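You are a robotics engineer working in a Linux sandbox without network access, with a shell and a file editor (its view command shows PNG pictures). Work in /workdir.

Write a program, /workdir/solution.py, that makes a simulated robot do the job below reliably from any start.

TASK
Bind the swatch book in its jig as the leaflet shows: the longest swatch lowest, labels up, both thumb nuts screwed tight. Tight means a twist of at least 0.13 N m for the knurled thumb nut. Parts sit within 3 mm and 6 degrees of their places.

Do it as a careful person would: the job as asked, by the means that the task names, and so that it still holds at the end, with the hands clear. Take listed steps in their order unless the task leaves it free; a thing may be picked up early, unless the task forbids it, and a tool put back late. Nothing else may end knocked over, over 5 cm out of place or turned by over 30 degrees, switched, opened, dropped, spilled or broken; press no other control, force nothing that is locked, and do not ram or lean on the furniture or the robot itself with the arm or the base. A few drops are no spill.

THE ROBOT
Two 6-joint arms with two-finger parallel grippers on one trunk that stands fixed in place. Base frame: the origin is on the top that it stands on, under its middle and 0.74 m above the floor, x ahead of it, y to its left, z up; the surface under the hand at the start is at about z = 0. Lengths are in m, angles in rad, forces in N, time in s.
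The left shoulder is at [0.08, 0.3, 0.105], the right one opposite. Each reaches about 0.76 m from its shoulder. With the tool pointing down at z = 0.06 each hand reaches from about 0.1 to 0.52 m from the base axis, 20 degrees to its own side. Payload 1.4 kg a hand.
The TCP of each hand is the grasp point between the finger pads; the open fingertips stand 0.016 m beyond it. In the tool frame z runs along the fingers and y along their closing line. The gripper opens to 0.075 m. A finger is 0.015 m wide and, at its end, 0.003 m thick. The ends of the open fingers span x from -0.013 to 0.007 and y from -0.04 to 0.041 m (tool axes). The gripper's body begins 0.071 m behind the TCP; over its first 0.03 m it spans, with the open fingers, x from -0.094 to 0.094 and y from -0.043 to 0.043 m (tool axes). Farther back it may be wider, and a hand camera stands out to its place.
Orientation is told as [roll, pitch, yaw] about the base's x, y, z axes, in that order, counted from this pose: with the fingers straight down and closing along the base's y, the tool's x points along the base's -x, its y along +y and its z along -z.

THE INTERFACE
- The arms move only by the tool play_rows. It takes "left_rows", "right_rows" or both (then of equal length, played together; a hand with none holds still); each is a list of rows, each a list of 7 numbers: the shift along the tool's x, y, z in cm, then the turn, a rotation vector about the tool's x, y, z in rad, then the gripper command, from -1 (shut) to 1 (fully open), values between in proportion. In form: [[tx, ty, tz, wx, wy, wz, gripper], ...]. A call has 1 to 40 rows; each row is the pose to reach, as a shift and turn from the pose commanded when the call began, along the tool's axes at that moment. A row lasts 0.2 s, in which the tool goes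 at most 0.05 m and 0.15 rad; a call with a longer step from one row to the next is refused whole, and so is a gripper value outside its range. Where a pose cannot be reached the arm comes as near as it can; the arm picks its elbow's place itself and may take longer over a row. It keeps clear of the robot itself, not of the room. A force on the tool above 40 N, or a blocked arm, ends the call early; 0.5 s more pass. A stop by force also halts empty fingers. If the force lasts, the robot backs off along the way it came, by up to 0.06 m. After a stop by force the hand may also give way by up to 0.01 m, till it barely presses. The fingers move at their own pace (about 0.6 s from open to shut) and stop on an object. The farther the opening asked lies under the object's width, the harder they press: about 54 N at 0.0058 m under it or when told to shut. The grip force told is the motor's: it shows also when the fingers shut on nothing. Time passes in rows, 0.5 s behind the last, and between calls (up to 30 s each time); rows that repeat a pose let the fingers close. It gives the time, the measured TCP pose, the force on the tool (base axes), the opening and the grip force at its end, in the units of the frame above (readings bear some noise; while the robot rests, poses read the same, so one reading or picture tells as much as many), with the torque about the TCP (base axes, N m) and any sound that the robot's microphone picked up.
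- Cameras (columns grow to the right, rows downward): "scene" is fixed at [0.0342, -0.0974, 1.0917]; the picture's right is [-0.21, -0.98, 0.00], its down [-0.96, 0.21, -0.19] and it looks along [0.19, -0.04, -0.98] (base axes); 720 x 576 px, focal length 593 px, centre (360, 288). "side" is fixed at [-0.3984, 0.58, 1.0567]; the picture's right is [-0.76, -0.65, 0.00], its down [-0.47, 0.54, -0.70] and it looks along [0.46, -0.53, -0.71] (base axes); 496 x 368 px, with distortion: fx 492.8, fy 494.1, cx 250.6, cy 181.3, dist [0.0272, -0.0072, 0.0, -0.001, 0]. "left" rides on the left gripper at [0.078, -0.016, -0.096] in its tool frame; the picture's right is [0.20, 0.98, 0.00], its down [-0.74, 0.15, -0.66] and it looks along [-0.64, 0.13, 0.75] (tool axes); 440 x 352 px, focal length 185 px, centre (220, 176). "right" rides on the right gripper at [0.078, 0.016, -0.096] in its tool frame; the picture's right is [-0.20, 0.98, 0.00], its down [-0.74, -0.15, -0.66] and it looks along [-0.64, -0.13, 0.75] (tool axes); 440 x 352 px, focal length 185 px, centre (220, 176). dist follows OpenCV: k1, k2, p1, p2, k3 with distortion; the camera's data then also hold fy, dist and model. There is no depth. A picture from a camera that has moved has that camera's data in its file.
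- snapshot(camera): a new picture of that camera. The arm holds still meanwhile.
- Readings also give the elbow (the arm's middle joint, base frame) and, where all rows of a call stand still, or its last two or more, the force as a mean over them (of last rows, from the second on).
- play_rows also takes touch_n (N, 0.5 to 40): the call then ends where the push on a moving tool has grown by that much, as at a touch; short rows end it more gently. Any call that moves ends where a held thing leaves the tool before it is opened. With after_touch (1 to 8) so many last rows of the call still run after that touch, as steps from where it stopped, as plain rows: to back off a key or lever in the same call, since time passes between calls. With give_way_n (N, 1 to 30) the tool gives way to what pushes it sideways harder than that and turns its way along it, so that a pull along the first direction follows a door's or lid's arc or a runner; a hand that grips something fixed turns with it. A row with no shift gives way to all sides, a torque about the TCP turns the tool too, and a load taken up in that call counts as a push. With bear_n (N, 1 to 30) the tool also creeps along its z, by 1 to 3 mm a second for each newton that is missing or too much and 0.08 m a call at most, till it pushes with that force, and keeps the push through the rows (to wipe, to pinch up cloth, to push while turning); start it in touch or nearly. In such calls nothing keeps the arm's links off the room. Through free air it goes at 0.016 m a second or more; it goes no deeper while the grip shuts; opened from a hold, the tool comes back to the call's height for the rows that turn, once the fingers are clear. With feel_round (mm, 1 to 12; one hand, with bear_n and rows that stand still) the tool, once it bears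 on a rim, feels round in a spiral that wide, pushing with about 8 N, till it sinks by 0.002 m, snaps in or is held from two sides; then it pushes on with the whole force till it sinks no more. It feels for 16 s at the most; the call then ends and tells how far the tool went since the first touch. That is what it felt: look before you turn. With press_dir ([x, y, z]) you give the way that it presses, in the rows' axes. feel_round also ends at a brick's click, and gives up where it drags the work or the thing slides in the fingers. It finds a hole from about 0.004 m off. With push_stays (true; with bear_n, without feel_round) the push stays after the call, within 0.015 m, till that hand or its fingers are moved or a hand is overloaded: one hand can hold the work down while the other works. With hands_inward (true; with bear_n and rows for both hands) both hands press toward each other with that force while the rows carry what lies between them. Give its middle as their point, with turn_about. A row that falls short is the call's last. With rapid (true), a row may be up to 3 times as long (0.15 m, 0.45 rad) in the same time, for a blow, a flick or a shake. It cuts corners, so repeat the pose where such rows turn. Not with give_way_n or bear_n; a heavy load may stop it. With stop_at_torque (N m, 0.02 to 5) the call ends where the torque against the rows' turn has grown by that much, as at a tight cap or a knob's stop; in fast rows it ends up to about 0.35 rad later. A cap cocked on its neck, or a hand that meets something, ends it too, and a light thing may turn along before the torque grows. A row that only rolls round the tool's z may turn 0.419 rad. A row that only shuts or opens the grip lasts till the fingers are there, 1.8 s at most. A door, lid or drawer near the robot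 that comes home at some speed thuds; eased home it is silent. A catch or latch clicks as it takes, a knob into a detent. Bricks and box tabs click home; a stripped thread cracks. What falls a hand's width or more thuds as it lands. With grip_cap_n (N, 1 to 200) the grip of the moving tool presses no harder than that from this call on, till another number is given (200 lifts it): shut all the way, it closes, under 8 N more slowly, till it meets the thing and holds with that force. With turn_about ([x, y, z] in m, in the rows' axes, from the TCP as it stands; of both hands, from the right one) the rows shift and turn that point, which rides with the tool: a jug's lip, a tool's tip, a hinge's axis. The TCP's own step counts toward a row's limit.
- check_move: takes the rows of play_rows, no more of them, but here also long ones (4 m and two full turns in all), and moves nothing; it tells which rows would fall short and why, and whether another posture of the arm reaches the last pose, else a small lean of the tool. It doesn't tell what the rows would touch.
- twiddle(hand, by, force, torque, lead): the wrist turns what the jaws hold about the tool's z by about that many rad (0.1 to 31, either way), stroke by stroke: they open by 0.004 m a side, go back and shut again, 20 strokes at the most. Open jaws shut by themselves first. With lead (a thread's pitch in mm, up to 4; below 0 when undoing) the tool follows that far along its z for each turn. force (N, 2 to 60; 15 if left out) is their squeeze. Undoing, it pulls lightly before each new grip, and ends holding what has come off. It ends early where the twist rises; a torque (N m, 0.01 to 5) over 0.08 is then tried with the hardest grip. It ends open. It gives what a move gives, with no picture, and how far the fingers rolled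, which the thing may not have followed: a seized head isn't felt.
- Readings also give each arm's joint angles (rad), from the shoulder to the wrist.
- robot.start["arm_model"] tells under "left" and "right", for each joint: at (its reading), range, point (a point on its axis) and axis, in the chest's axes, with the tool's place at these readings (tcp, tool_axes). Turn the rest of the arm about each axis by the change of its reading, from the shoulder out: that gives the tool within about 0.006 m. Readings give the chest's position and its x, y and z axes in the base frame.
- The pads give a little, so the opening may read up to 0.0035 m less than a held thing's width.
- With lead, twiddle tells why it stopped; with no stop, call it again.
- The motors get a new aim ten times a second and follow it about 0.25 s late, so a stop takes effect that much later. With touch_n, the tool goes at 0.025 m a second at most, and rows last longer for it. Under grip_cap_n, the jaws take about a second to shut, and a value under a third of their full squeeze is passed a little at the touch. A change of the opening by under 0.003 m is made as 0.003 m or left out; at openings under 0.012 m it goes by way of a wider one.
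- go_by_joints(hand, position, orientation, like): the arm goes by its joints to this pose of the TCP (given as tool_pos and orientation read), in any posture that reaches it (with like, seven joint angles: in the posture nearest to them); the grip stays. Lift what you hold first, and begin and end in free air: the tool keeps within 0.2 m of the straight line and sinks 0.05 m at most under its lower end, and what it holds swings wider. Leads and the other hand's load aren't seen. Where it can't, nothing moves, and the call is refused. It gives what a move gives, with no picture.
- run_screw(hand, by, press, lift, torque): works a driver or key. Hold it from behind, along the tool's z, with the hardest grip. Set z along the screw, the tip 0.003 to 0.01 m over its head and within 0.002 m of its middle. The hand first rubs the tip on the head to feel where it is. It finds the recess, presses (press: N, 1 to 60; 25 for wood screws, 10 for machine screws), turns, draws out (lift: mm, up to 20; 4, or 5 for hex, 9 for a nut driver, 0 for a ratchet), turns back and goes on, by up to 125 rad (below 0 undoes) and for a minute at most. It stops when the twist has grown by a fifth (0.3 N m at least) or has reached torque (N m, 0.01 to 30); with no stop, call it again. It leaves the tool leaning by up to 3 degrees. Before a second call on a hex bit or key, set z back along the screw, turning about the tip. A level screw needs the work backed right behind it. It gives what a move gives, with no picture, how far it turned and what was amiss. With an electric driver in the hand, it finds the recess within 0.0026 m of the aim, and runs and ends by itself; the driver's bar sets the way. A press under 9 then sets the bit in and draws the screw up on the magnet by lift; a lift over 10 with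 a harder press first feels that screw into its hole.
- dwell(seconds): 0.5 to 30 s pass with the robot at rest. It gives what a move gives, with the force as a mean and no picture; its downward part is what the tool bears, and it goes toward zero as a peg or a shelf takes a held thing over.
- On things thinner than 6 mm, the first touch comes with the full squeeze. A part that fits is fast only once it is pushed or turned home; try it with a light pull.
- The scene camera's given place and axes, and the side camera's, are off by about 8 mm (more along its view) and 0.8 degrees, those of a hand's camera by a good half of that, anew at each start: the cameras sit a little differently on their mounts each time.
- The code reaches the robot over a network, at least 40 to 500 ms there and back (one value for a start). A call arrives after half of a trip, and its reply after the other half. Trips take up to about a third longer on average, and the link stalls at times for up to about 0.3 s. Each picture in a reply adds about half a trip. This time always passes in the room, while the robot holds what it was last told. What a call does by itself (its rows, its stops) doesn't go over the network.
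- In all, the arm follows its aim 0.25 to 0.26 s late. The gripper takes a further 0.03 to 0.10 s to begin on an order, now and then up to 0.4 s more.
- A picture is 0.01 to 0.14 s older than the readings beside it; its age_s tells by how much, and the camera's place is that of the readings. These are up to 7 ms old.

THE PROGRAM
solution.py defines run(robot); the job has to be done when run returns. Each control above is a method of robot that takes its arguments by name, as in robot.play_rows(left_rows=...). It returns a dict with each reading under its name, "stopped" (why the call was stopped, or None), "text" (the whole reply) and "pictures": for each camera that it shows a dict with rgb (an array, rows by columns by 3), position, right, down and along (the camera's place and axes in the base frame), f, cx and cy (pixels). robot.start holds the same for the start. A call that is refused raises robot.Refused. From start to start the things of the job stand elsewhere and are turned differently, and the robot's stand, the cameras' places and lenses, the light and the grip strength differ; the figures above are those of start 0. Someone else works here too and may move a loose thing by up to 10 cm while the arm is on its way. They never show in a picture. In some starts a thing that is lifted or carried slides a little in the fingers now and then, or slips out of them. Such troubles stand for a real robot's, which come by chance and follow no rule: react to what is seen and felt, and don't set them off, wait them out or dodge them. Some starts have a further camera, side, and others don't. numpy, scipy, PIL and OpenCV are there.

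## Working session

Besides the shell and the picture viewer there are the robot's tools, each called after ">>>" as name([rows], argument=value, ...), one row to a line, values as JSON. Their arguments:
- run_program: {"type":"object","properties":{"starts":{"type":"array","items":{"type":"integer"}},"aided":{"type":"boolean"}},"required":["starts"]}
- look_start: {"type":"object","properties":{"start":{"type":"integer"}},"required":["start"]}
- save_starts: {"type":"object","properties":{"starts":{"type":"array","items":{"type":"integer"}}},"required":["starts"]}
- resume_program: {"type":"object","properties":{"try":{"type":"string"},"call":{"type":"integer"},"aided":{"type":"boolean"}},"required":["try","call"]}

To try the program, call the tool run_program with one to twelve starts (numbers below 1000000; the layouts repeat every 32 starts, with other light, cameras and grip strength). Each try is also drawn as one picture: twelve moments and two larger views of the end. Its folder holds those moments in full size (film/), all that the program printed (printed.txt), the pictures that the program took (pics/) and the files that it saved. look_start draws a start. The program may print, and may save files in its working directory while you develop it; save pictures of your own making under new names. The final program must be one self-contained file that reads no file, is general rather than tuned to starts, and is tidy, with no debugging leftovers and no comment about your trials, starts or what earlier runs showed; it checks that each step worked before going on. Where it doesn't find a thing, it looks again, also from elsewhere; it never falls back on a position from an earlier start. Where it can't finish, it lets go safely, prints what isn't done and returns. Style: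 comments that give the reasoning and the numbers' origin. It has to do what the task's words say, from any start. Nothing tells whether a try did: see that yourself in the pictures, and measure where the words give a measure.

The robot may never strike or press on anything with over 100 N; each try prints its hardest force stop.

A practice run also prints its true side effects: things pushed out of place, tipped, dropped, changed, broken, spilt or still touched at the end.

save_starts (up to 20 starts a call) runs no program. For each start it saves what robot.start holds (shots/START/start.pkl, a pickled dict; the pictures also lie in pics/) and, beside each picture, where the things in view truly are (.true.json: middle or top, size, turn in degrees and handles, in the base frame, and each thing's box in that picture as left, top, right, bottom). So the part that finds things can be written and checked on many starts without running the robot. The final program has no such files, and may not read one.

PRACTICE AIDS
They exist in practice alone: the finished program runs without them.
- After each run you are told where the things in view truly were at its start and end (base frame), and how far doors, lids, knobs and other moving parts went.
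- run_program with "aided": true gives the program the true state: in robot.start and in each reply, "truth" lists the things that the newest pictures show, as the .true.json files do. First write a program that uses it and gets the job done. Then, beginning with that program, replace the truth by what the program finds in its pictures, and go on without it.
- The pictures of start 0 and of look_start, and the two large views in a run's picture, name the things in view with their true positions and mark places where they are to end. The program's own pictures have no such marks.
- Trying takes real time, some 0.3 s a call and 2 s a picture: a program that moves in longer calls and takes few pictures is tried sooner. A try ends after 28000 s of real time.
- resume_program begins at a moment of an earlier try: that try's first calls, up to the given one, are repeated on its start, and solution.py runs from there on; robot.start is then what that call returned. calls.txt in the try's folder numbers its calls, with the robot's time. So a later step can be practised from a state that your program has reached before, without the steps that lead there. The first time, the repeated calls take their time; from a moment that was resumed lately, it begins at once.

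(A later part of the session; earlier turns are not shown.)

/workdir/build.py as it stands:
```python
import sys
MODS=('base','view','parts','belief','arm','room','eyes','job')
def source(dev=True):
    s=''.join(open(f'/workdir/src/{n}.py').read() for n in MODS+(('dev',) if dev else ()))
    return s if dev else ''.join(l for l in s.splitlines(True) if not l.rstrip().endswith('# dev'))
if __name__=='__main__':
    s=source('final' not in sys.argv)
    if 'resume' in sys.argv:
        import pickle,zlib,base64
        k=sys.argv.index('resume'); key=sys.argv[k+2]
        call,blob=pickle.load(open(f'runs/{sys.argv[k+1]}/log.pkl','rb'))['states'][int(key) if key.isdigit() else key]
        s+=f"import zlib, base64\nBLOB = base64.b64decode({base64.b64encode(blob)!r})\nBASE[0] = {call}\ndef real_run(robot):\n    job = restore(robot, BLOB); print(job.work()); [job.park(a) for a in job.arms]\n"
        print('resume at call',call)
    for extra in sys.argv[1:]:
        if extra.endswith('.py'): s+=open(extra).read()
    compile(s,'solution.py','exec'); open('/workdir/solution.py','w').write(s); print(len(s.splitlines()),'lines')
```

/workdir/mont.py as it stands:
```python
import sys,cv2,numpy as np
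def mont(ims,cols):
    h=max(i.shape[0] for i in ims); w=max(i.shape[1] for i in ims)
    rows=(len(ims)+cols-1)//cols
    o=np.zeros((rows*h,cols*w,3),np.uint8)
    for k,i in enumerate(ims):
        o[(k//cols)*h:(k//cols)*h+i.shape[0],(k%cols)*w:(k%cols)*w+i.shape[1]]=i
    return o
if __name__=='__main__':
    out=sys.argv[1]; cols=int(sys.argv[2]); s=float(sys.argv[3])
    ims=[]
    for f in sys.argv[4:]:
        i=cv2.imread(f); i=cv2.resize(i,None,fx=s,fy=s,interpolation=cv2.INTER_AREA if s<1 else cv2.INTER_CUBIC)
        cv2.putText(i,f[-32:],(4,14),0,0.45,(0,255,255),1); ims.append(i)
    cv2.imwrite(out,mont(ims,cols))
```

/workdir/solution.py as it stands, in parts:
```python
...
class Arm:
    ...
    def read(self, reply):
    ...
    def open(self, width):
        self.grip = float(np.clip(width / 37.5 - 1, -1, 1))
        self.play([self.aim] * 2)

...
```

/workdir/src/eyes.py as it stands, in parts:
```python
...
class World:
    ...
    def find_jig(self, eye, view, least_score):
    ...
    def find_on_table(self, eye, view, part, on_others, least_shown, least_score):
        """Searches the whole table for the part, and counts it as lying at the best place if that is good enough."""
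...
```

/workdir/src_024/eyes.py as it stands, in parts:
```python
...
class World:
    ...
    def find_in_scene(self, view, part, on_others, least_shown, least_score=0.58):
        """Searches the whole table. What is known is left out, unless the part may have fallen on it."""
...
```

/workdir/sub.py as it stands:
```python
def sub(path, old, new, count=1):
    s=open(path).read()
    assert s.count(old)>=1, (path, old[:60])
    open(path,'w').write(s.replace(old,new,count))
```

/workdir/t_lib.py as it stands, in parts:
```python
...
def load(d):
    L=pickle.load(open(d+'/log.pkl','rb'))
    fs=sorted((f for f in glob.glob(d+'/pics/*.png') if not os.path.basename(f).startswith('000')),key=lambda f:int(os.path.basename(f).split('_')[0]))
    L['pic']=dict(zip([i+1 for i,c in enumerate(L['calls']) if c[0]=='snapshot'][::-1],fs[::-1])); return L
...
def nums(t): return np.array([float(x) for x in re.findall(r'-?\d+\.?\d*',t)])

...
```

```bash
cd /workdir && sed -n 380,760p src/job.py
```

```text
        way *= DRAG / np.linalg.norm(way)
        spot = flat((part.x0 + part.x1) / 2, 0, part.thick)
        spot[:2, 3] += (way @ lies[:3, :2]) / DRAG * max(part.half - 14, 0)
        fingers, options = gripper_points(4), []
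        for arm in self.arms:
            for G, cost in grasps(NUTS[0]):
                G = raised(G, NUTS[0].reach_below)
                T = flat(*(lies @ spot)[:3, 3]) @ G
                qs = [arm.solve(moved(T, np.r_[shift, 0, 0, 0]), 1) for shift in ([0, 0, 25], [0, 0, -8], way - [0, 0, 8])]
                if all(self.room.allows(arm, q, fingers) for q in qs) and not self.world.in_the_way(part, apply(T, fingers)):
                    options.append((cost + max(map(strain, qs)), arm, G))
        if not options:
            self.hindered.clear()
            self.world.miss(part)
            raise Trouble(f'the {part.name} is out of reach')
        _, arm, G = min(options, key=lambda option: option[0])
        note('DRAG', part.name, arm.name, way, level=0)  # dev

        def goal():
            return flat(*(self.belief[part.name] @ spot)[:3, 3])

        self.travel(arm, self.reach(arm, goal() @ G))
        arm.open(opening_for(part))
        self.world.see_lying(arm, part)
        arm.open(4)
        self.approach(arm, goal, lambda: inv(G), np.zeros((1, 3)), (20, 8), lambda: None, 2.5)
        self.sink(arm, goal(), inv(G), 8)
        before = arm.tool()
        arm.follow(np.array([self.reach(arm, moved(before, np.r_[share * way[:2], -8, 0, 0, 0])) for share in np.linspace(0, 1, 14)]))
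        note('  dragged', difference(arm.tool(), before)[:3], arm.reply[arm.name + '_ft_force'])  # dev
        arm.go(arm.q, 1.0, True)
        self.world.miss(part)
        self.belief.mean[part.name] = moved(self.belief[part.name], np.r_[way, 0, 0, 0])
        self.hindered.clear()
        self.failed.clear()
        self.survey(part.upright)

    def look_at_held(self, arm):
        view = arm.view()
        # The fingers hide most of a nut that lies on its side, and tipping a part over needs no exact pose.
        if not self.world.see_held(arm, view) and not arm.held.tip:
            raise Trouble(f'the {arm.held.name} is not to be seen in the fingers')
        return view

    def let_go(self, arm):
        """Eases the arm first, so that it does not spring when the part is free."""
        part, arm.held = arm.held, None
        self.fallen, self.belief.mean[part.name] = part, arm.tool() @ self.belief['held']
        self.world.lose(part)
        arm.go(arm.q, 1.0, True)
        arm.open(opening_for(part))

    def lay_down(self, arm, spot, standing):
        part = arm.held
        self.travel(arm, self.reach(arm, spot @ standing @ inv(self.belief['held'])))
        self.world.see_held(arm, arm.view())
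        frame = self.belief['held'] @ inv(standing)
        q = self.reach(arm, spot @ inv(frame))
        gap = 6 + min(2.5 * arm.doubt(q), 15)
        arm.go(arm.sunk(q, -gap), 0.6)
        for depth in np.arange(4 - gap, gap + 8, 4):
            if self.sink(arm, spot, frame, depth) > 3.5:
                break
        T = arm.tool() @ frame
        note('  laid', T[:3, 3], 'depth', depth)  # dev
        self.let_go(arm)
        self.belief.restart(part.name, pose(spot[:3, :3], (*T[:2, 3], spot[2, 3])), sigmas(5, 0.5, 0.005, 0.05) * part.freedom)
        self.fallen = None
        # A part that has toppled has to be found anew.
        if standing[2, 2] == 1:
            self.world.lying.append(part if part.tip else part.upright)
            if spot[2, 3] == 0 and not part.tip:
                self.world.strays.remove(part)

    # ------------------------------------------------------------------------------------------ onto the posts
    def look_at_book(self, arm, T):
        """A held part hides the posts. So the empty hand measures them from the pose in which it will bring the part."""
        arm.go(arm.sunk(self.reach(arm, self.book() @ T), -8), 0.6)
        self.rehearsed = arm, T
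        return arm.view()

    def look_from_above(self, arm, T):
        self.travel(arm, self.reach(arm, self.book() @ T))
        arm.open(75)
        return arm.view()

    def rehearse(self, arm, T):
        if self.rehearsed[0] is not arm or np.abs(difference(T, self.rehearsed[1]) / sigmas(8, 8, 0.05, 0.1)).max() > 1:
            self.world.see_book(arm, self.look_from_above(arm, T))
            self.world.see_book(arm, self.look_at_book(arm, T))

    def over_book(self, arm, place, gap):
        def look():
            self.world.see_book(arm, self.look_at_held(arm))

        self.approach(arm, lambda: self.book() @ place, lambda: self.belief['held'], arm.held.guides, (gap,), look, 0.35)

    def in_book(self, arm):
        """The held part's pose in the book's frame."""
        return inv(self.book()) @ arm.tool() @ self.belief['held']

    def enter(self, arm, place):
        """Gets the held part over the posts' tips, or the board into the jig. Where it lands on top, it tries beside."""
        def inside():
            x, y, z = apply(self.in_book(arm), arm.held.guides).mean(0) - apply(place, arm.held.guides).mean(0)
            note('  enter', *peck, 'depth', -z, 'at', difference(self.in_book(arm), place) * [1, 1, 1, 100, 100, 100], 'F', arm.reply[arm.name + '_ft_force'])  # dev
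            # A card pressed on the tips reads up to 3 mm deep, and the board with one end on a fence up to 4 mm.
            return -z > 4.7 and hypot(x, y) < 6

        gap = 8 if arm.held is BOARD else 6.5
        self.travel(arm, self.reach(arm, self.book() @ place @ inv(self.belief['held'])))
        for peck in PECKS:
            # As the hand bears down, its wrist gives way by half a millimetre.
            self.over_book(arm, flat(peck[0] + 0.5, peck[1], 0) @ place, gap)
            for push in (7, 10.5):
                self.sink(arm, self.book() @ place, self.belief['held'], push)
                if arm.held is BOARD or not inside():
                    arm.shake()
                if inside():
                    break
            self.look_at_held(arm)
            # It may still creep in while the picture is taken.
            arm.play([arm.aim])
            if inside():
                return
            note('MISS', arm.held.name, *peck, level=0)  # dev
            self.sink(arm, self.book() @ place, self.belief['held'], -gap)
        raise Trouble(f'the {arm.held.name} does not go in')

    def put_in(self, arm, place):
        part = arm.held
        self.enter(arm, place)
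        # The fingertips reach below the part, so it drops the last 2 or 3 mm.
        held = self.belief['held']
        end = self.world.level() + max(-apply(inv(held), FINGER)[:, 2].min(), 0) + 1
        self.straight(arm, self.book() @ flat(0, 0, end) @ inv(held), 0.4)
        note('PUT', part.name, difference(self.in_book(arm), flat(0, 0, end)) * [1, 1, 1, 100, 100, 100], level=0)  # dev
        self.let_go(arm)
        self.straight(arm, raised(arm.tool(), 12), 0.5)
        if not self.accept(arm, self.look_at_book(arm, place @ inv(held)), part):
            raise Trouble(f'the {part.name} is not to be seen in its place')

    def accept(self, arm, view, part):
        """Counts the part as bound if the hand sees it in its place."""
        if not self.world.see_in_place(arm, view, part):
            return False
        self.world.bound.append(part)
        self.fallen = None
        # Each part that goes on may shift the board within the jig's play.
        self.belief.restart('book', BOOK_IN_JIG, sigmas(0.6, 0.1, 0.0005, 0.004))
        self.world.see_book(arm, view)
        return True

    # ------------------------------------------------------------------------------------------ the nuts
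    def swing(self, arm, nut, T, back=False, pitch=0.0):
        """Readings that take the tool from T round the nut's post to the end of its stroke, or back to its start."""
        first, last = self.sweep(arm, nut)
        axis, middle = self.book() @ flat(*self.world.post(nut), 0), (first + last) / 2
        angle = (first if back else last) - middle - wrap(turn_of(inv(axis) @ T) - middle)
        return np.array([self.reach(arm, axis @ flat(0, 0, pitch * turn / (2 * pi), turn) @ inv(axis) @ T)
                         for turn in np.linspace(0, angle, int(abs(angle) / 0.1) + 4)])

    def stroke(self, arm, nut):
        """Turns the gripped nut through one stroke, bearing on it by 4 mm; tells the twist at three halts.

        The tool lies 44 mm beside the wrist's axis, so all six joints take part."""
        path, twists = self.swing(arm, nut, raised(arm.tool(), -4), pitch=PITCH), []
        for rows in np.array_split(np.arange(len(path) - 1), 3):
            arm.follow(path[rows[0]:rows[-1] + 2])
            twists.append(arm.reply[arm.name + '_wrist_torque'][2])
        self.turned += max(self.span(arm, nut), 0.5)
        note('  stroke', twists, arm.opening, arm.reply[arm.name + '_grasp_force'], (inv(self.book() @ flat(*self.world.post(nut), 0)) @ arm.tool() @ inv(UPRIGHT))[:3, 3])  # dev
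        return twists

    def start_nut(self, arm, place):
        """Sets the nut on its post and turns it till the thread has taken.

        The tip enters it by only 2 mm, about as much as heights err by. So the nut first touches the tip with its
        rim, and then has to come to rest lower than that."""
        def set_down(x, y):
            self.over_book(arm, flat(x, y, 0) @ place, 6.5)
            self.sink(arm, self.book() @ place, self.belief['held'], 7)

        def resting():
            self.look_at_held(arm)
            arm.play([arm.aim])
            return arm.q, arm.lean, inv(self.belief[arm.mount]) @ self.belief['held']

        def height(q, lean, seen):
            return (arm.tool(q, lean) @ self.belief[arm.mount] @ seen)[2, 3]

        nut, tool = arm.held, place @ inv(self.belief['held'])
        self.travel(arm, self.reach(arm, self.book() @ tool))
        set_down(*6.5 * tool[:2, 1])
        on_top = resting()
        note('  on top', difference(self.in_book(arm), place)[:3])  # dev
        for peck in PECKS:
            self.sink(arm, self.book() @ place, self.belief['held'], -6.5)
            set_down(*peck)
            note('  set', difference(self.in_book(arm), place)[:3])  # dev
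            arm.shake()
            depth = height(*on_top) - height(*resting())
            note('PUT' if depth > 0.75 else 'MISS', nut.name, *peck, depth, difference(self.in_book(arm), place)[:3], level=0)  # dev
            if depth > 0.75 and hypot(*difference(self.in_book(arm), place)[:2]) < 5:
                arm.shut(LIGHT_GRIP)
                self.turned = 0.0
                self.free_twists = self.stroke(arm, nut)
                self.let_go(arm)
                self.world.bound.append(nut)
                self.fallen = None
                return
        self.sink(arm, self.book() @ place, self.belief['held'], -6.5)
        raise Trouble(f'the {nut.name} does not go on its post')

    def round_nut(self, arm, nut, end):
        """The tool's pose round the nut at the start (0) or the end (1) of a stroke. The pads are taller than the
        nut's whole travel, so one height serves all the way down."""
        return self.book() @ flat(*self.world.post(nut), self.world.level() + 0.5, self.sweep(arm, nut)[end]) @ UPRIGHT

    def grip_on_post(self, nut, force):
        """Takes a new grip at the start of a stroke; gives the arm, or None if the fingers find no nut there."""
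        arm = max(self.arms, key=lambda arm: self.span(arm, nut) - 1.5 * bool(arm.parked))
        if np.abs(difference(arm.tool(), self.round_nut(arm, nut, 1)) / sigmas(8, 10, 0.2, 0.4)).max() > 1:
            self.world.see_book(arm, self.look_from_above(arm, inv(self.book()) @ self.round_nut(arm, nut, 1)))
            arm.open(opening_for(nut) + 3)
            self.straight(arm, self.round_nut(arm, nut, 1), 0.5)
        arm.follow(self.swing(arm, nut, self.round_nut(arm, nut, 1), back=True))
        self.world.see_book(arm, arm.view())
        for _ in range(3):
            if np.abs(difference(arm.tool(), self.round_nut(arm, nut, 0))[:3]).max() > 1.5:
                arm.go(self.reach(arm, self.round_nut(arm, nut, 0)), 0.6)
        arm.shut(force)
        return arm if holds(arm, nut) else None

    def tighten(self, nut):
        """Runs the nut down with a light grip, then turns on with a firm one till the twist is there twice in a row."""
        down = 2 * pi * (POST_TOP - LEAD_IN - self.world.level()) / PITCH
        arm, twists = None, [0, 0]
        while self.turned < 3 * down:
            firm = self.turned > 0.85 * down
            arm = self.grip_on_post(nut, FIRM_GRIP if firm else LIGHT_GRIP)
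            if arm is None:
                break
            readings = self.stroke(arm, nut)
            # What the wrist reads while the nut runs free is its own friction.
            if firm:
                twists.append(max(readings) - np.median(self.free_twists))
            else:
                self.free_twists += readings
            note('TURN', nut.name, 'turned', self.turned, 'firm', firm, 'twist', max(readings) - np.median(self.free_twists), level=0)  # dev
            arm.go(arm.q, 1.0, True)
            arm.open(opening_for(nut) + 3)
            # The readings scatter by 0.04 N m, so a twist nearer the mark has to be there more often.
            if min(twists[-2:]) > TIGHT + 0.08 or min(twists[-5:]) > TIGHT + 0.03:
                self.tight.append(nut)
                return
        self.world.bound.remove(nut)
        self.fallen = nut if arm is None else None
        raise Trouble(f'the {nut.name} is not on its thread')

    # ------------------------------------------------------------------------------------------ the steps
    def advance(self, wanted):
        """One pick and place towards binding a part: it goes into the book or nearer, or something goes aside."""
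        world, self.sweeps = self.world, {}
        if wanted in world.bound:
            return self.tighten(wanted)
        if wanted not in world.lying and wanted is self.fallen and self.came_home(wanted):
            return None
        # A part whose place is unknown may lie in the jig or on the wanted one.
        for part in [wanted] + world.strays:
            if part not in world.lying + world.bound:
                self.survey(part)
        part = world.as_it_lies(world.lies_on(wanted) or world.lies_on(JIG) or wanted)
        if part is STRIP and part in self.hindered:
            part = STRIP.by_ends()
        options = self.pickings(part)
        if options and options[0].obstacle in world.lying:
            part = options[0].obstacle
            options = self.pickings(part)
        if not options or self.hindered.count(part) >= (1 if options[0].obstacle else 2) + (part == STRIP):
            return self.drag(part)
        if part is not wanted or not options[0].direct:
            return self.put_aside(part, options)
        arm, G = options[0].arm, options[0].grasp
        note('PICK', part.name, arm.name, 'cost', options[0][0], 'G', G[0, 3], np.degrees(asin(-G[0, 2])), 'flip', G[0, 0] > 0, level=0)  # dev
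        place = self.binding(arm, part, G)[1]
        if part in NUTS:
            # Looks from both ends of the stroke teach the wrist's errors, which would make the hand wobble.
            self.rehearse(arm, flat(*place[:3, 3], self.sweep(arm, part)[1]) @ UPRIGHT)
            self.sweeps = {}
            place = flat(*place[:3, 3], self.sweep(arm, part)[0] - turn_of(G))
        self.rehearse(arm, place @ G)
        self.pick(part, options[0])
        return (self.start_nut if part in NUTS else self.put_in)(arm, place)

    def came_home(self, part):
        """What has left the hand over the book may have come to its place all the same. For a nut the fingers feel."""
        arm, T = self.rehearsed
        if part not in NUTS:
            return arm is not None and self.accept(arm, self.look_from_above(arm, T), part)
        if self.grip_on_post(part, LIGHT_GRIP):
            self.world.bound.append(part)
            self.turned = 0.0
        self.empty_hands()
        return part in self.world.bound

    def put_aside(self, part, options):
        """Lays the part down on the bare table. If it lies the wrong way up and the grasp allows, it is tipped over."""
        self.survey(part)
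        for way in options[:8]:
            standing = stance(part, way.grasp) if part.tip and way.direct else np.eye(4)
            if (spot := self.free_spot(way.arm, part, way.grasp, standing)) is not None:
                G = way.grasp; note('PICK', part.name, way.arm.name, 'cost', way.cost, 'G', G[0, 3], np.degrees(acos(-G[2, 2])), 'slant', way.slant[2, 2] < 1, 'tip', standing[2, 2] < 1, 'spot', np.r_[spot[:2, 3], yaw_of(spot)], level=0)  # dev
                self.pick(part, way)
                self.lay_down(way.arm, spot, standing)
                self.failed.clear()
                return
        self.give_up(part, f'there is no room to lay down the {part.name}')

    def empty_hands(self):
        """After a trouble, a part that is still held and not yet on the posts goes back to where it came from."""
        for arm in self.arms:
            with suppress(Trouble):
                if arm.held:
                    arm.shut(CARRY_GRIP)
                    x, y, z = self.in_book(arm)[:3, 3] - [*(self.world.post(arm.held) if arm.held in NUTS else (0, 0)), 0]
                    if holds(arm, arm.held) and (hypot(x, y) > 5 or z > (FENCE if arm.held is BOARD else POST_TOP)):
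                        self.lay_down(arm, self.origin, np.eye(4))
            with suppress(Trouble):
                if arm.held:
                    self.let_go(arm)
                elif arm.grip < -0.9:
                    arm.open(arm.opening + 15)

    def prepare(self):
        for arm in self.arms:
            # At the start the hand looks at the table, which sets its camera's white balance.
            View(self.robot.start['pictures'][arm.name], arm.greys)
        for arm in self.arms:
            self.park(arm)
            arm.find_fingers()

    def done(self, part):
        return part in (self.tight if part in NUTS else self.world.bound)

    def work(self):
        """Does the steps in the leaflet's order; returns the last trouble if one can't be done."""
        for part in [BOARD] + STACK + NUTS:
            if not self.done(part): checkpoint(self, part)  # dev
            troubles = []
            for _ in range(40):
                if self.done(part) or len(troubles) == 20:
                    break
                try:
                    self.advance(part)
                except Trouble as trouble:
                    note('TROUBLE', trouble, level=0)  # dev
                    troubles.append(trouble)
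                    self.empty_hands()
                    checkpoint(self, f't{len(CALLS)}')  # dev
            if not self.done(part):
                return troubles[-1] if troubles else f'the {part.name} cannot be brought to the book'
            self.failed.clear()
        return None


def run(robot):
    job = Job(robot)
    with suppress(Trouble):
        job.prepare()
    trouble = job.work()
    for arm in job.arms:
        with suppress(Trouble):
            job.park(arm)
    if trouble:
        left = ', '.join(part.name for part in [BOARD] + STACK + NUTS if not job.done(part))
        print(f'Not finished, because {trouble}. Still to be bound or tightened: {left}.')
    else:
        print('The book is bound, and both thumb nuts are tight.')
```

```bash
cd /workdir && python build.py && python -c "import ast;ast.parse(open('solution.py').read())" && cat t_shots.py t_lib.py && ls cases | head -50 && ls runs | tail -30
```

```text
2326 lines
"""t_shots.py k n : scene search on saved starts (part k of n) -> ev_k.pkl"""
from t_lib import *
import json
cv2.setNumThreads(1)
class R:
    Refused=Exception
    def __init__(s,start): s.start=start
def cases():
    for f in sorted(glob.glob('cases/*.pkl')): yield f[6:-4],lambda f=f:pickle.load(open(f,'rb'))
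def true_pose(t,part):
    c=np.array(t['centre'])*1e3; z=0 if part in NUTS or part is BOARD else c[2]-part.thick/2
    return flat(c[0],c[1],z,radians(t['yaw']+90))@flat(-(part.x0+part.x1)/2,0,0)
def truths(things,part):
    key='thumb nut' if part in NUTS else part.name
    return [true_pose(t,part) for t in things if key in t['name']]
if __name__=='__main__':
    out=[]; k,n=map(int,sys.argv[1:3]); only=sys.argv[3].split(',') if len(sys.argv)>3 else None
    for name,get in list(cases())[k::n]:
        if only and name not in only: continue
        try: st,pic,things=get()
        except Exception as e: continue
        J=Job(R(st)); w=J.world; v=View(pic,[]); NOTES.clear()
        if not w.find_jig(v): out.append(dict(name=name,part='jig',score=0,found=False,err=0,shown=1,tint=None)); continue
        out.append(dict(name=name,part='jig',score=nums(NOTES[-1][2])[0],found=True,err=0,shown=1,tint=None))
        for hull in robot_hulls(J.arms): v.hide(inv(J.belief['scene']), hull)
        for p in SEARCH_ORDER:
            NOTES.clear(); w.find_in_scene(v,p,False,0.75); sc=[t for _,_,t in NOTES if t.startswith('scene')]
            Ts=truths(things,p); cam=J.belief['scene']; mid=[(p.x0+p.x1)/2,0,0]
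            err=min([np.linalg.norm((apply(J.belief[p.name],mid)-apply(T,mid))[:2]) for T in Ts],default=999) if p in w.lying else None
            if p in NUTS and len(Ts)==2 and NUTS[0] in w.lying: Ts=sorted(Ts,key=lambda T:np.linalg.norm((T-J.belief[NUTS[0].name])[:2,3]))[NUTS.index(p):]
            r=dict(name=name,part=p.name,score=nums(sc[0])[0] if sc else 0,found=p in w.lying,err=err,shown=0,tint=None,alikes=sum(m is p for m,_ in w.misses))
            if Ts:
                T=inv(cam)@Ts[0]; r['shown']=v.shows(v.pixel(apply(T,at_height(p.rim,0)))).mean(); r['uv']=v.pixel(apply(T,mid))
                uv=v.pixel(apply(T,at_height(p.face,p.thick))); ok=v.shows(uv)
                if ok.any(): r['tint']=np.median(lookup(v.tints,uv)[ok],0)
                u=r['uv'].astype(int); r['crop']=np.pad(v.rgb.astype(np.uint8),((200,200),(200,200),(0,0)))[u[1]+155:u[1]+245,u[0]+155:u[0]+245].copy()
            out.append(r)
    pickle.dump(out,open(f'ev_{k}.pkl','wb'))
import pickle,sys,glob,re,os,numpy as np,cv2,build
exec(build.source())
np.set_printoptions(precision=2,suppress=True,linewidth=200)
def load(d):
    L=pickle.load(open(d+'/log.pkl','rb'))
    fs=sorted((f for f in glob.glob(d+'/pics/*.png') if not os.path.basename(f).startswith('000')),key=lambda f:int(os.path.basename(f).split('_')[0]))
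    L['pic']=dict(zip([i+1 for i,c in enumerate(L['calls']) if c[0]=='snapshot'][::-1],fs[::-1])); return L
def picture(L,n):
    c=L['calls'][n-1]; p=dict(c[2]['pictures'][c[1]['camera']]); p['rgb']=cv2.imread(L['pic'][n])[...,::-1]; return p
def run_of(s): return sorted(glob.glob(f'/workdir/runs/*start{s}' if '_' not in str(s) else f'/workdir/runs/{s}'))[-1]
def nums(t): return np.array([float(x) for x in re.findall(r'-?\d+\.?\d*',t)])

def greys(L,d,cam):
    G=L.setdefault('greys',{}).setdefault(cam,[])
    if not G:
        import json
        f=glob.glob(f'{d}/pics/000*{cam}*.png')
        if f:
            p=json.load(open(f[0][:-4]+'.json')); p['rgb']=cv2.imread(f[0])[...,::-1]; View(p,G)
        else:
            for n in sorted(L['pic'])[2:]:
                if L['calls'][n-1][1]['camera']==cam:
                    try: View(picture(L,n),G); break
                    except IndexError: pass
    return G
0.pkl
019_start64.pkl
019_start65.pkl
019_start66.pkl
019_start67.pkl
019_start68.pkl
019_start69.pkl
019_start74.pkl
019_start75.pkl
019_start78.pkl
019_start80.pkl
019_start87.pkl
019_start90.pkl
020_start70.pkl
020_start71.pkl
020_start72.pkl
020_start73.pkl
020_start76.pkl
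020_start77.pkl
020_start79.pkl
020_start81.pkl
020_start82.pkl
020_start83.pkl
020_start84.pkl
020_start85.pkl
024_start104.pkl
024_start110.pkl
024_start114.pkl
024_start86.pkl
024_start88.pkl
024_start89.pkl
024_start91.pkl
024_start92.pkl
024_start93.pkl
024_start94.pkl
024_start95.pkl
024_start99.pkl
1.pkl
10.pkl
11.pkl
12.pkl
13.pkl
14.pkl
15.pkl
16.pkl
17.pkl
18.pkl
19.pkl
2.pkl
20.pkl
020_start83
020_start84
020_start85
021_start76
022_start83
023_start83
024_start104
024_start110
024_start114
024_start86
024_start88
024_start89
024_start91
024_start92
024_start93
024_start94
024_start95
024_start99
030_start112
030_start114
030_start19
030_start22
030_start236
030_start239
030_start240
030_start246
030_start267
030_start298
030_start89
030_start94
```

```bash
cd /workdir && python - <<'E'
from sub import sub
sub('t_shots.py',"w.find_jig(v)","w.find_jig(J.overview,v,0.58)")
sub('t_shots.py',"w.find_in_scene(v,p,False,0.75)","w.find_on_table(J.overview,v,p,False,0.75,0.58)")
sub('t_shots.py',"score=nums(sc[0])[0] if sc else 0","score=nums(sc[0])[0] if sc else 0")
E
cat t_ev.py; ls cases | wc -l; cp ev_0.pkl old/ev_0_prev.pkl; cp ev_1.pkl old/ev_1_prev.pkl; (time (OMP_NUM_THREADS=1 python t_shots.py 0 2 & OMP_NUM_THREADS=1 python t_shots.py 1 2; wait)) 2>&1 | tail
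```

```text
import pickle,numpy as np,cv2,sys
from mont import mont
E=sum((pickle.load(open(f'ev_{k}.pkl','rb')) for k in (0,1)),[])
bad=[]
for p in dict.fromkeys(e['part'] for e in E):
    es=[e for e in E if e['part']==p and e['shown']>0.9]; s=np.array([e['score'] for e in es])
    b=[e for e in es if not e['found'] or e['err']>40]; wrong=[e for e in E if e['part']==p and e['shown']<=0.9 and e['found'] and e['err']>40]
    print(f"{p:17} n{len(es)} pct",np.percentile(s,[1,5,25,50]).round(2),'bad',[(e['name'].replace('_start','s'),e['score'],'W'*e['found']) for e in b][:7],len(b),'wrong when hidden',len(wrong),'alikes',sum(e.get('alikes',0) for e in es)); bad+=b
ims=[]
for e in bad[:60]:
    if 'crop' in e and e['crop'].shape==(90,90,3):
        im=cv2.resize(e['crop'][...,::-1],None,fx=2,fy=2); cv2.putText(im,e['name'][-3:]+' '+e['part'][:6],(2,14),0,.5,(0,0,255),2); ims.append(im)
if ims: cv2.imwrite('v/a.png',mont(ims,min(10,len(ims))))
168
Still running in the background as job /tmp/bash_jobs.1000/4412a3e15507 (pid 11894).
```

```bash
cd /workdir && tail -5 /tmp/bash_jobs.1000/4412a3e15507/stdout; python t_ev.py
```

```text
168

real	12m34.182s
user	23m32.992s
sys	0m8.010s
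jig               n168 pct [0.   0.   0.6  0.68] bad [('18', 0, ''), ('2', 0, ''), ('200', 0, ''), ('206', 0, ''), ('21', 0, ''), ('211', 0, ''), ('213', 0, '')] 40 wrong when hidden 0 alikes 0
blue swatch       n102 pct [0.7  0.73 0.75 0.77] bad [('024s89', np.float64(0.55), '')] 1 wrong when hidden 0 alikes 0
green swatch      n88 pct [0.63 0.71 0.77 0.8 ] bad [('024s89', np.float64(0.35), '')] 1 wrong when hidden 0 alikes 0
red swatch        n118 pct [0.65 0.69 0.72 0.74] bad [] 0 wrong when hidden 0 alikes 0
orange swatch     n93 pct [0.47 0.68 0.7  0.72] bad [('024s89', np.float64(0.41), ''), ('228', np.float64(0.47), ''), ('260', np.float64(0.48), '')] 3 wrong when hidden 0 alikes 0
yellow swatch     n92 pct [0.58 0.69 0.72 0.73] bad [('217', np.float64(0.58), ''), ('276', np.float64(0.54), '')] 2 wrong when hidden 0 alikes 0
pink swatch       n109 pct [0.73 0.74 0.76 0.78] bad [] 0 wrong when hidden 0 alikes 0
back board        n70 pct [0.74 0.75 0.79 0.8 ] bad [] 0 wrong when hidden 0 alikes 0
black swatch      n86 pct [0.63 0.66 0.7  0.74] bad [] 0 wrong when hidden 0 alikes 0
white swatch      n109 pct [0.56 0.69 0.8  0.84] bad [('29', np.float64(0.54), ''), ('024s88', np.float64(0.55), '')] 2 wrong when hidden 4 alikes 100
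header card       n111 pct [0.4  0.67 0.75 0.78] bad [('215', np.float64(0.64), 'W'), ('23', np.float64(0.56), ''), ('279', np.float64(0.39), ''), ('019s87', np.float64(0.45), ''), ('247', np.float64(0.38), '')] 5 wrong when hidden 0 alikes 44
binding strip     n101 pct [0.   0.59 0.72 0.77] bad [('215', np.float64(0.64), 'W'), ('23', np.float64(0.0), ''), ('279', np.float64(0.0), ''), ('019s87', np.float64(0.0), ''), ('247', np.float64(0.0), ''), ('250', np.float64(0.6), 'W'), ('278', np.float64(0.0), '')] 7 wrong when hidden 11 alikes 191
first thumb nut   n113 pct [0.72 0.78 0.81 0.82] bad [('204', np.float64(0.46), ''), ('276', np.float64(0.72), 'W')] 2 wrong when hidden 3 alikes 126
second thumb nut  n92 pct [0.41 0.44 0.79 0.81] bad [('019s80', np.float64(0.51), ''), ('16', np.float64(0.42), ''), ('204', np.float64(0.46), ''), ('208', np.float64(0.45), ''), ('240', np.float64(0.57), ''), ('282', np.float64(0.54), ''), ('020s82', np.float64(0.43), '')] 11 wrong when hidden 5 alikes 33
```

```bash
cd /workdir && sed "s#ev_{k}.pkl#old/ev_{k}_prev.pkl#" t_ev.py > /tmp/t_ev_prev.py && PYTHONPATH=$PYTHONPATH:/workdir python /tmp/t_ev_prev.py | cut -c1-260; ls -la old/ev_*; python - <<'E'
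import pickle
E=sum((pickle.load(open(f'/workdir/ev_{k}.pkl','rb')) for k in (0,1)),[])
print([e['name'] for e in E if e['part']=='jig' and not e['found']])
E
```

```text
jig               n84 pct [0.   0.   0.57 0.68] bad [('17', 0, ''), ('19', 0, ''), ('21', 0, ''), ('209', 0, ''), ('211', 0, ''), ('213', 0, ''), ('239', 0, '')] 17 wrong when hidden 0 alikes 0
blue swatch       n53 pct [0.71 0.72 0.76 0.77] bad [('225', np.float64(0.79), 'W')] 1 wrong when hidden 0 alikes 0
green swatch      n45 pct [0.72 0.75 0.78 0.8 ] bad [] 0 wrong when hidden 0 alikes 0
red swatch        n66 pct [0.67 0.69 0.73 0.75] bad [] 0 wrong when hidden 0 alikes 0
orange swatch     n53 pct [0.68 0.69 0.71 0.73] bad [('225', np.float64(0.71), 'W')] 1 wrong when hidden 0 alikes 0
yellow swatch     n46 pct [0.62 0.69 0.71 0.73] bad [('217', np.float64(0.58), '')] 1 wrong when hidden 0 alikes 0
pink swatch       n52 pct [0.75 0.75 0.76 0.78] bad [('225', np.float64(0.78), 'W')] 1 wrong when hidden 0 alikes 0
back board        n36 pct [0.74 0.77 0.79 0.81] bad [('225', np.float64(0.77), 'W')] 1 wrong when hidden 0 alikes 0
black swatch      n45 pct [0.66 0.68 0.71 0.75] bad [] 0 wrong when hidden 0 alikes 66
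white swatch      n57 pct [0.65 0.72 0.81 0.84] bad [('25', np.float64(0.82), ''), ('225', np.float64(0.83), 'W'), ('024s88', np.float64(0.62), '')] 3 wrong when hidden 1 alikes 191
header card       n57 pct [0.45 0.54 0.74 0.78] bad [('23', np.float64(0.56), ''), ('215', np.float64(0.64), 'W'), ('247', np.float64(0.43), ''), ('279', np.float64(0.48), ''), ('019s87', np.float64(0.46), '')] 5 wrong when hidden 0 alikes 26
binding strip     n51 pct [0.   0.   0.72 0.77] bad [('23', 0, ''), ('215', np.float64(0.63), ''), ('247', 0, ''), ('279', 0, ''), ('019s87', 0, '')] 5 wrong when hidden 1 alikes 82
first thumb nut   n58 pct [0.79 0.79 0.82 0.82] bad [] 0 wrong when hidden 3 alikes 88
second thumb nut  n54 pct [0.43 0.72 0.8  0.81] bad [('020s82', np.float64(0.43), ''), ('024s114', np.float64(0.42), '')] 2 wrong when hidden 4 alikes 26
-rw-r--r-- 1 agent agent        5 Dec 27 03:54 old/ev_0_prev.pkl
-rw-r--r-- 1 agent agent 21355909 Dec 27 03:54 old/ev_1_prev.pkl
['18', '2', '200', '206', '21', '211', '213', '231', '239', '242', '248', '251', '253', '259', '264', '275', '277', '280', '291', '295', '299', '8', '17', '19', '203', '209', '210', '216', '22', '232', '241', '243', '245', '258', '263', '274', '290', '294', '296', '7']
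```

```bash
cd /workdir && cat replay.py | head -60; grep -E "^0 [0-9]+ " runs/030_start239/notes.txt | tail -30 | cut -c1-150
```

```text
"""Replays a logged try through a saved build: replay(run, source, key) runs till the first Trouble after call `after`."""
import sys,pickle,glob,os,cv2,numpy as np,types
from t_lib import load,picture,run_of
class Stop(Exception): pass
def module(path):
    m=types.ModuleType('sol'); exec(open(path).read(),m.__dict__); return m
class Fake:
    class Refused(Exception): pass
    def __init__(s,L,n,until): s.L,s.n,s.until,s.start=L,n,until,L['start']
    def __getattr__(s,name):
        def call(**kw):
            if s.n>=s.until: raise Stop()
            c=s.L['calls'][s.n]; s.n+=1
            assert c[0]==name,(s.n,c[0],name)
            if 'refused' in c[2]: raise s.Refused(c[2]['refused'])
            if name=='snapshot': return dict(c[2],pictures={kw['camera']:picture(s.L,s.n)})
            return c[2]
        return call
def replay(S,L,key,until):
    robot=Fake(L,L['states'][key][0],until); job=S.restore(robot,L['states'][key][1]); return job
0 649 TROUBLE the second thumb nut is not where it was
0 716 PICK second thumb nut right cost 4.6 G 0.00 0.00 slant False tip False spot [340.0 80.0 -0.79]
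0 722 TROUBLE the second thumb nut is not where it was
0 788 PICK second thumb nut left cost 3.7 G 0.00 -0.00 flip False
0 813 TROUBLE the second thumb nut is not where it was
0 880 PICK second thumb nut left cost 26.7 G 0.00 -0.00 flip False
0 905 TROUBLE the second thumb nut is not where it was
0 962 PICK second thumb nut left cost 3.5 G 0.00 -0.00 flip False
0 987 TROUBLE the second thumb nut is not where it was
0 1044 PICK second thumb nut left cost 2.6 G 0.00 -0.00 flip False
0 1069 TROUBLE the second thumb nut is not where it was
0 1135 PICK second thumb nut left cost 1.78 G 0.00 -0.00 flip False
0 1160 TROUBLE the second thumb nut is not where it was
0 1227 TROUBLE the second thumb nut is nowhere to be seen
0 1299 TROUBLE the second thumb nut is nowhere to be seen
0 1371 PICK second thumb nut left cost 27.6 G 0.00 -0.00 flip False
0 1396 TROUBLE the second thumb nut is not where it was
0 1453 PICK second thumb nut left cost 4.0 G 0.00 -0.00 flip False
0 1478 TROUBLE the second thumb nut is not where it was
0 1545 TROUBLE the second thumb nut is nowhere to be seen
0 1617 TROUBLE the second thumb nut is nowhere to be seen
0 1679 PICK second thumb nut left cost 6.5 G 0.00 -0.00 flip False
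0 1704 TROUBLE the second thumb nut is not where it was
0 1771 TROUBLE the second thumb nut is nowhere to be seen
0 1843 TROUBLE the second thumb nut is nowhere to be seen
0 1915 TROUBLE the second thumb nut is nowhere to be seen
0 1987 TROUBLE the second thumb nut is nowhere to be seen
0 2059 PICK second thumb nut left cost 27.7 G 0.00 -0.00 flip True
0 2085 TROUBLE the second thumb nut is not where it was
0 2152 TROUBLE the second thumb nut is nowhere to be seen
```

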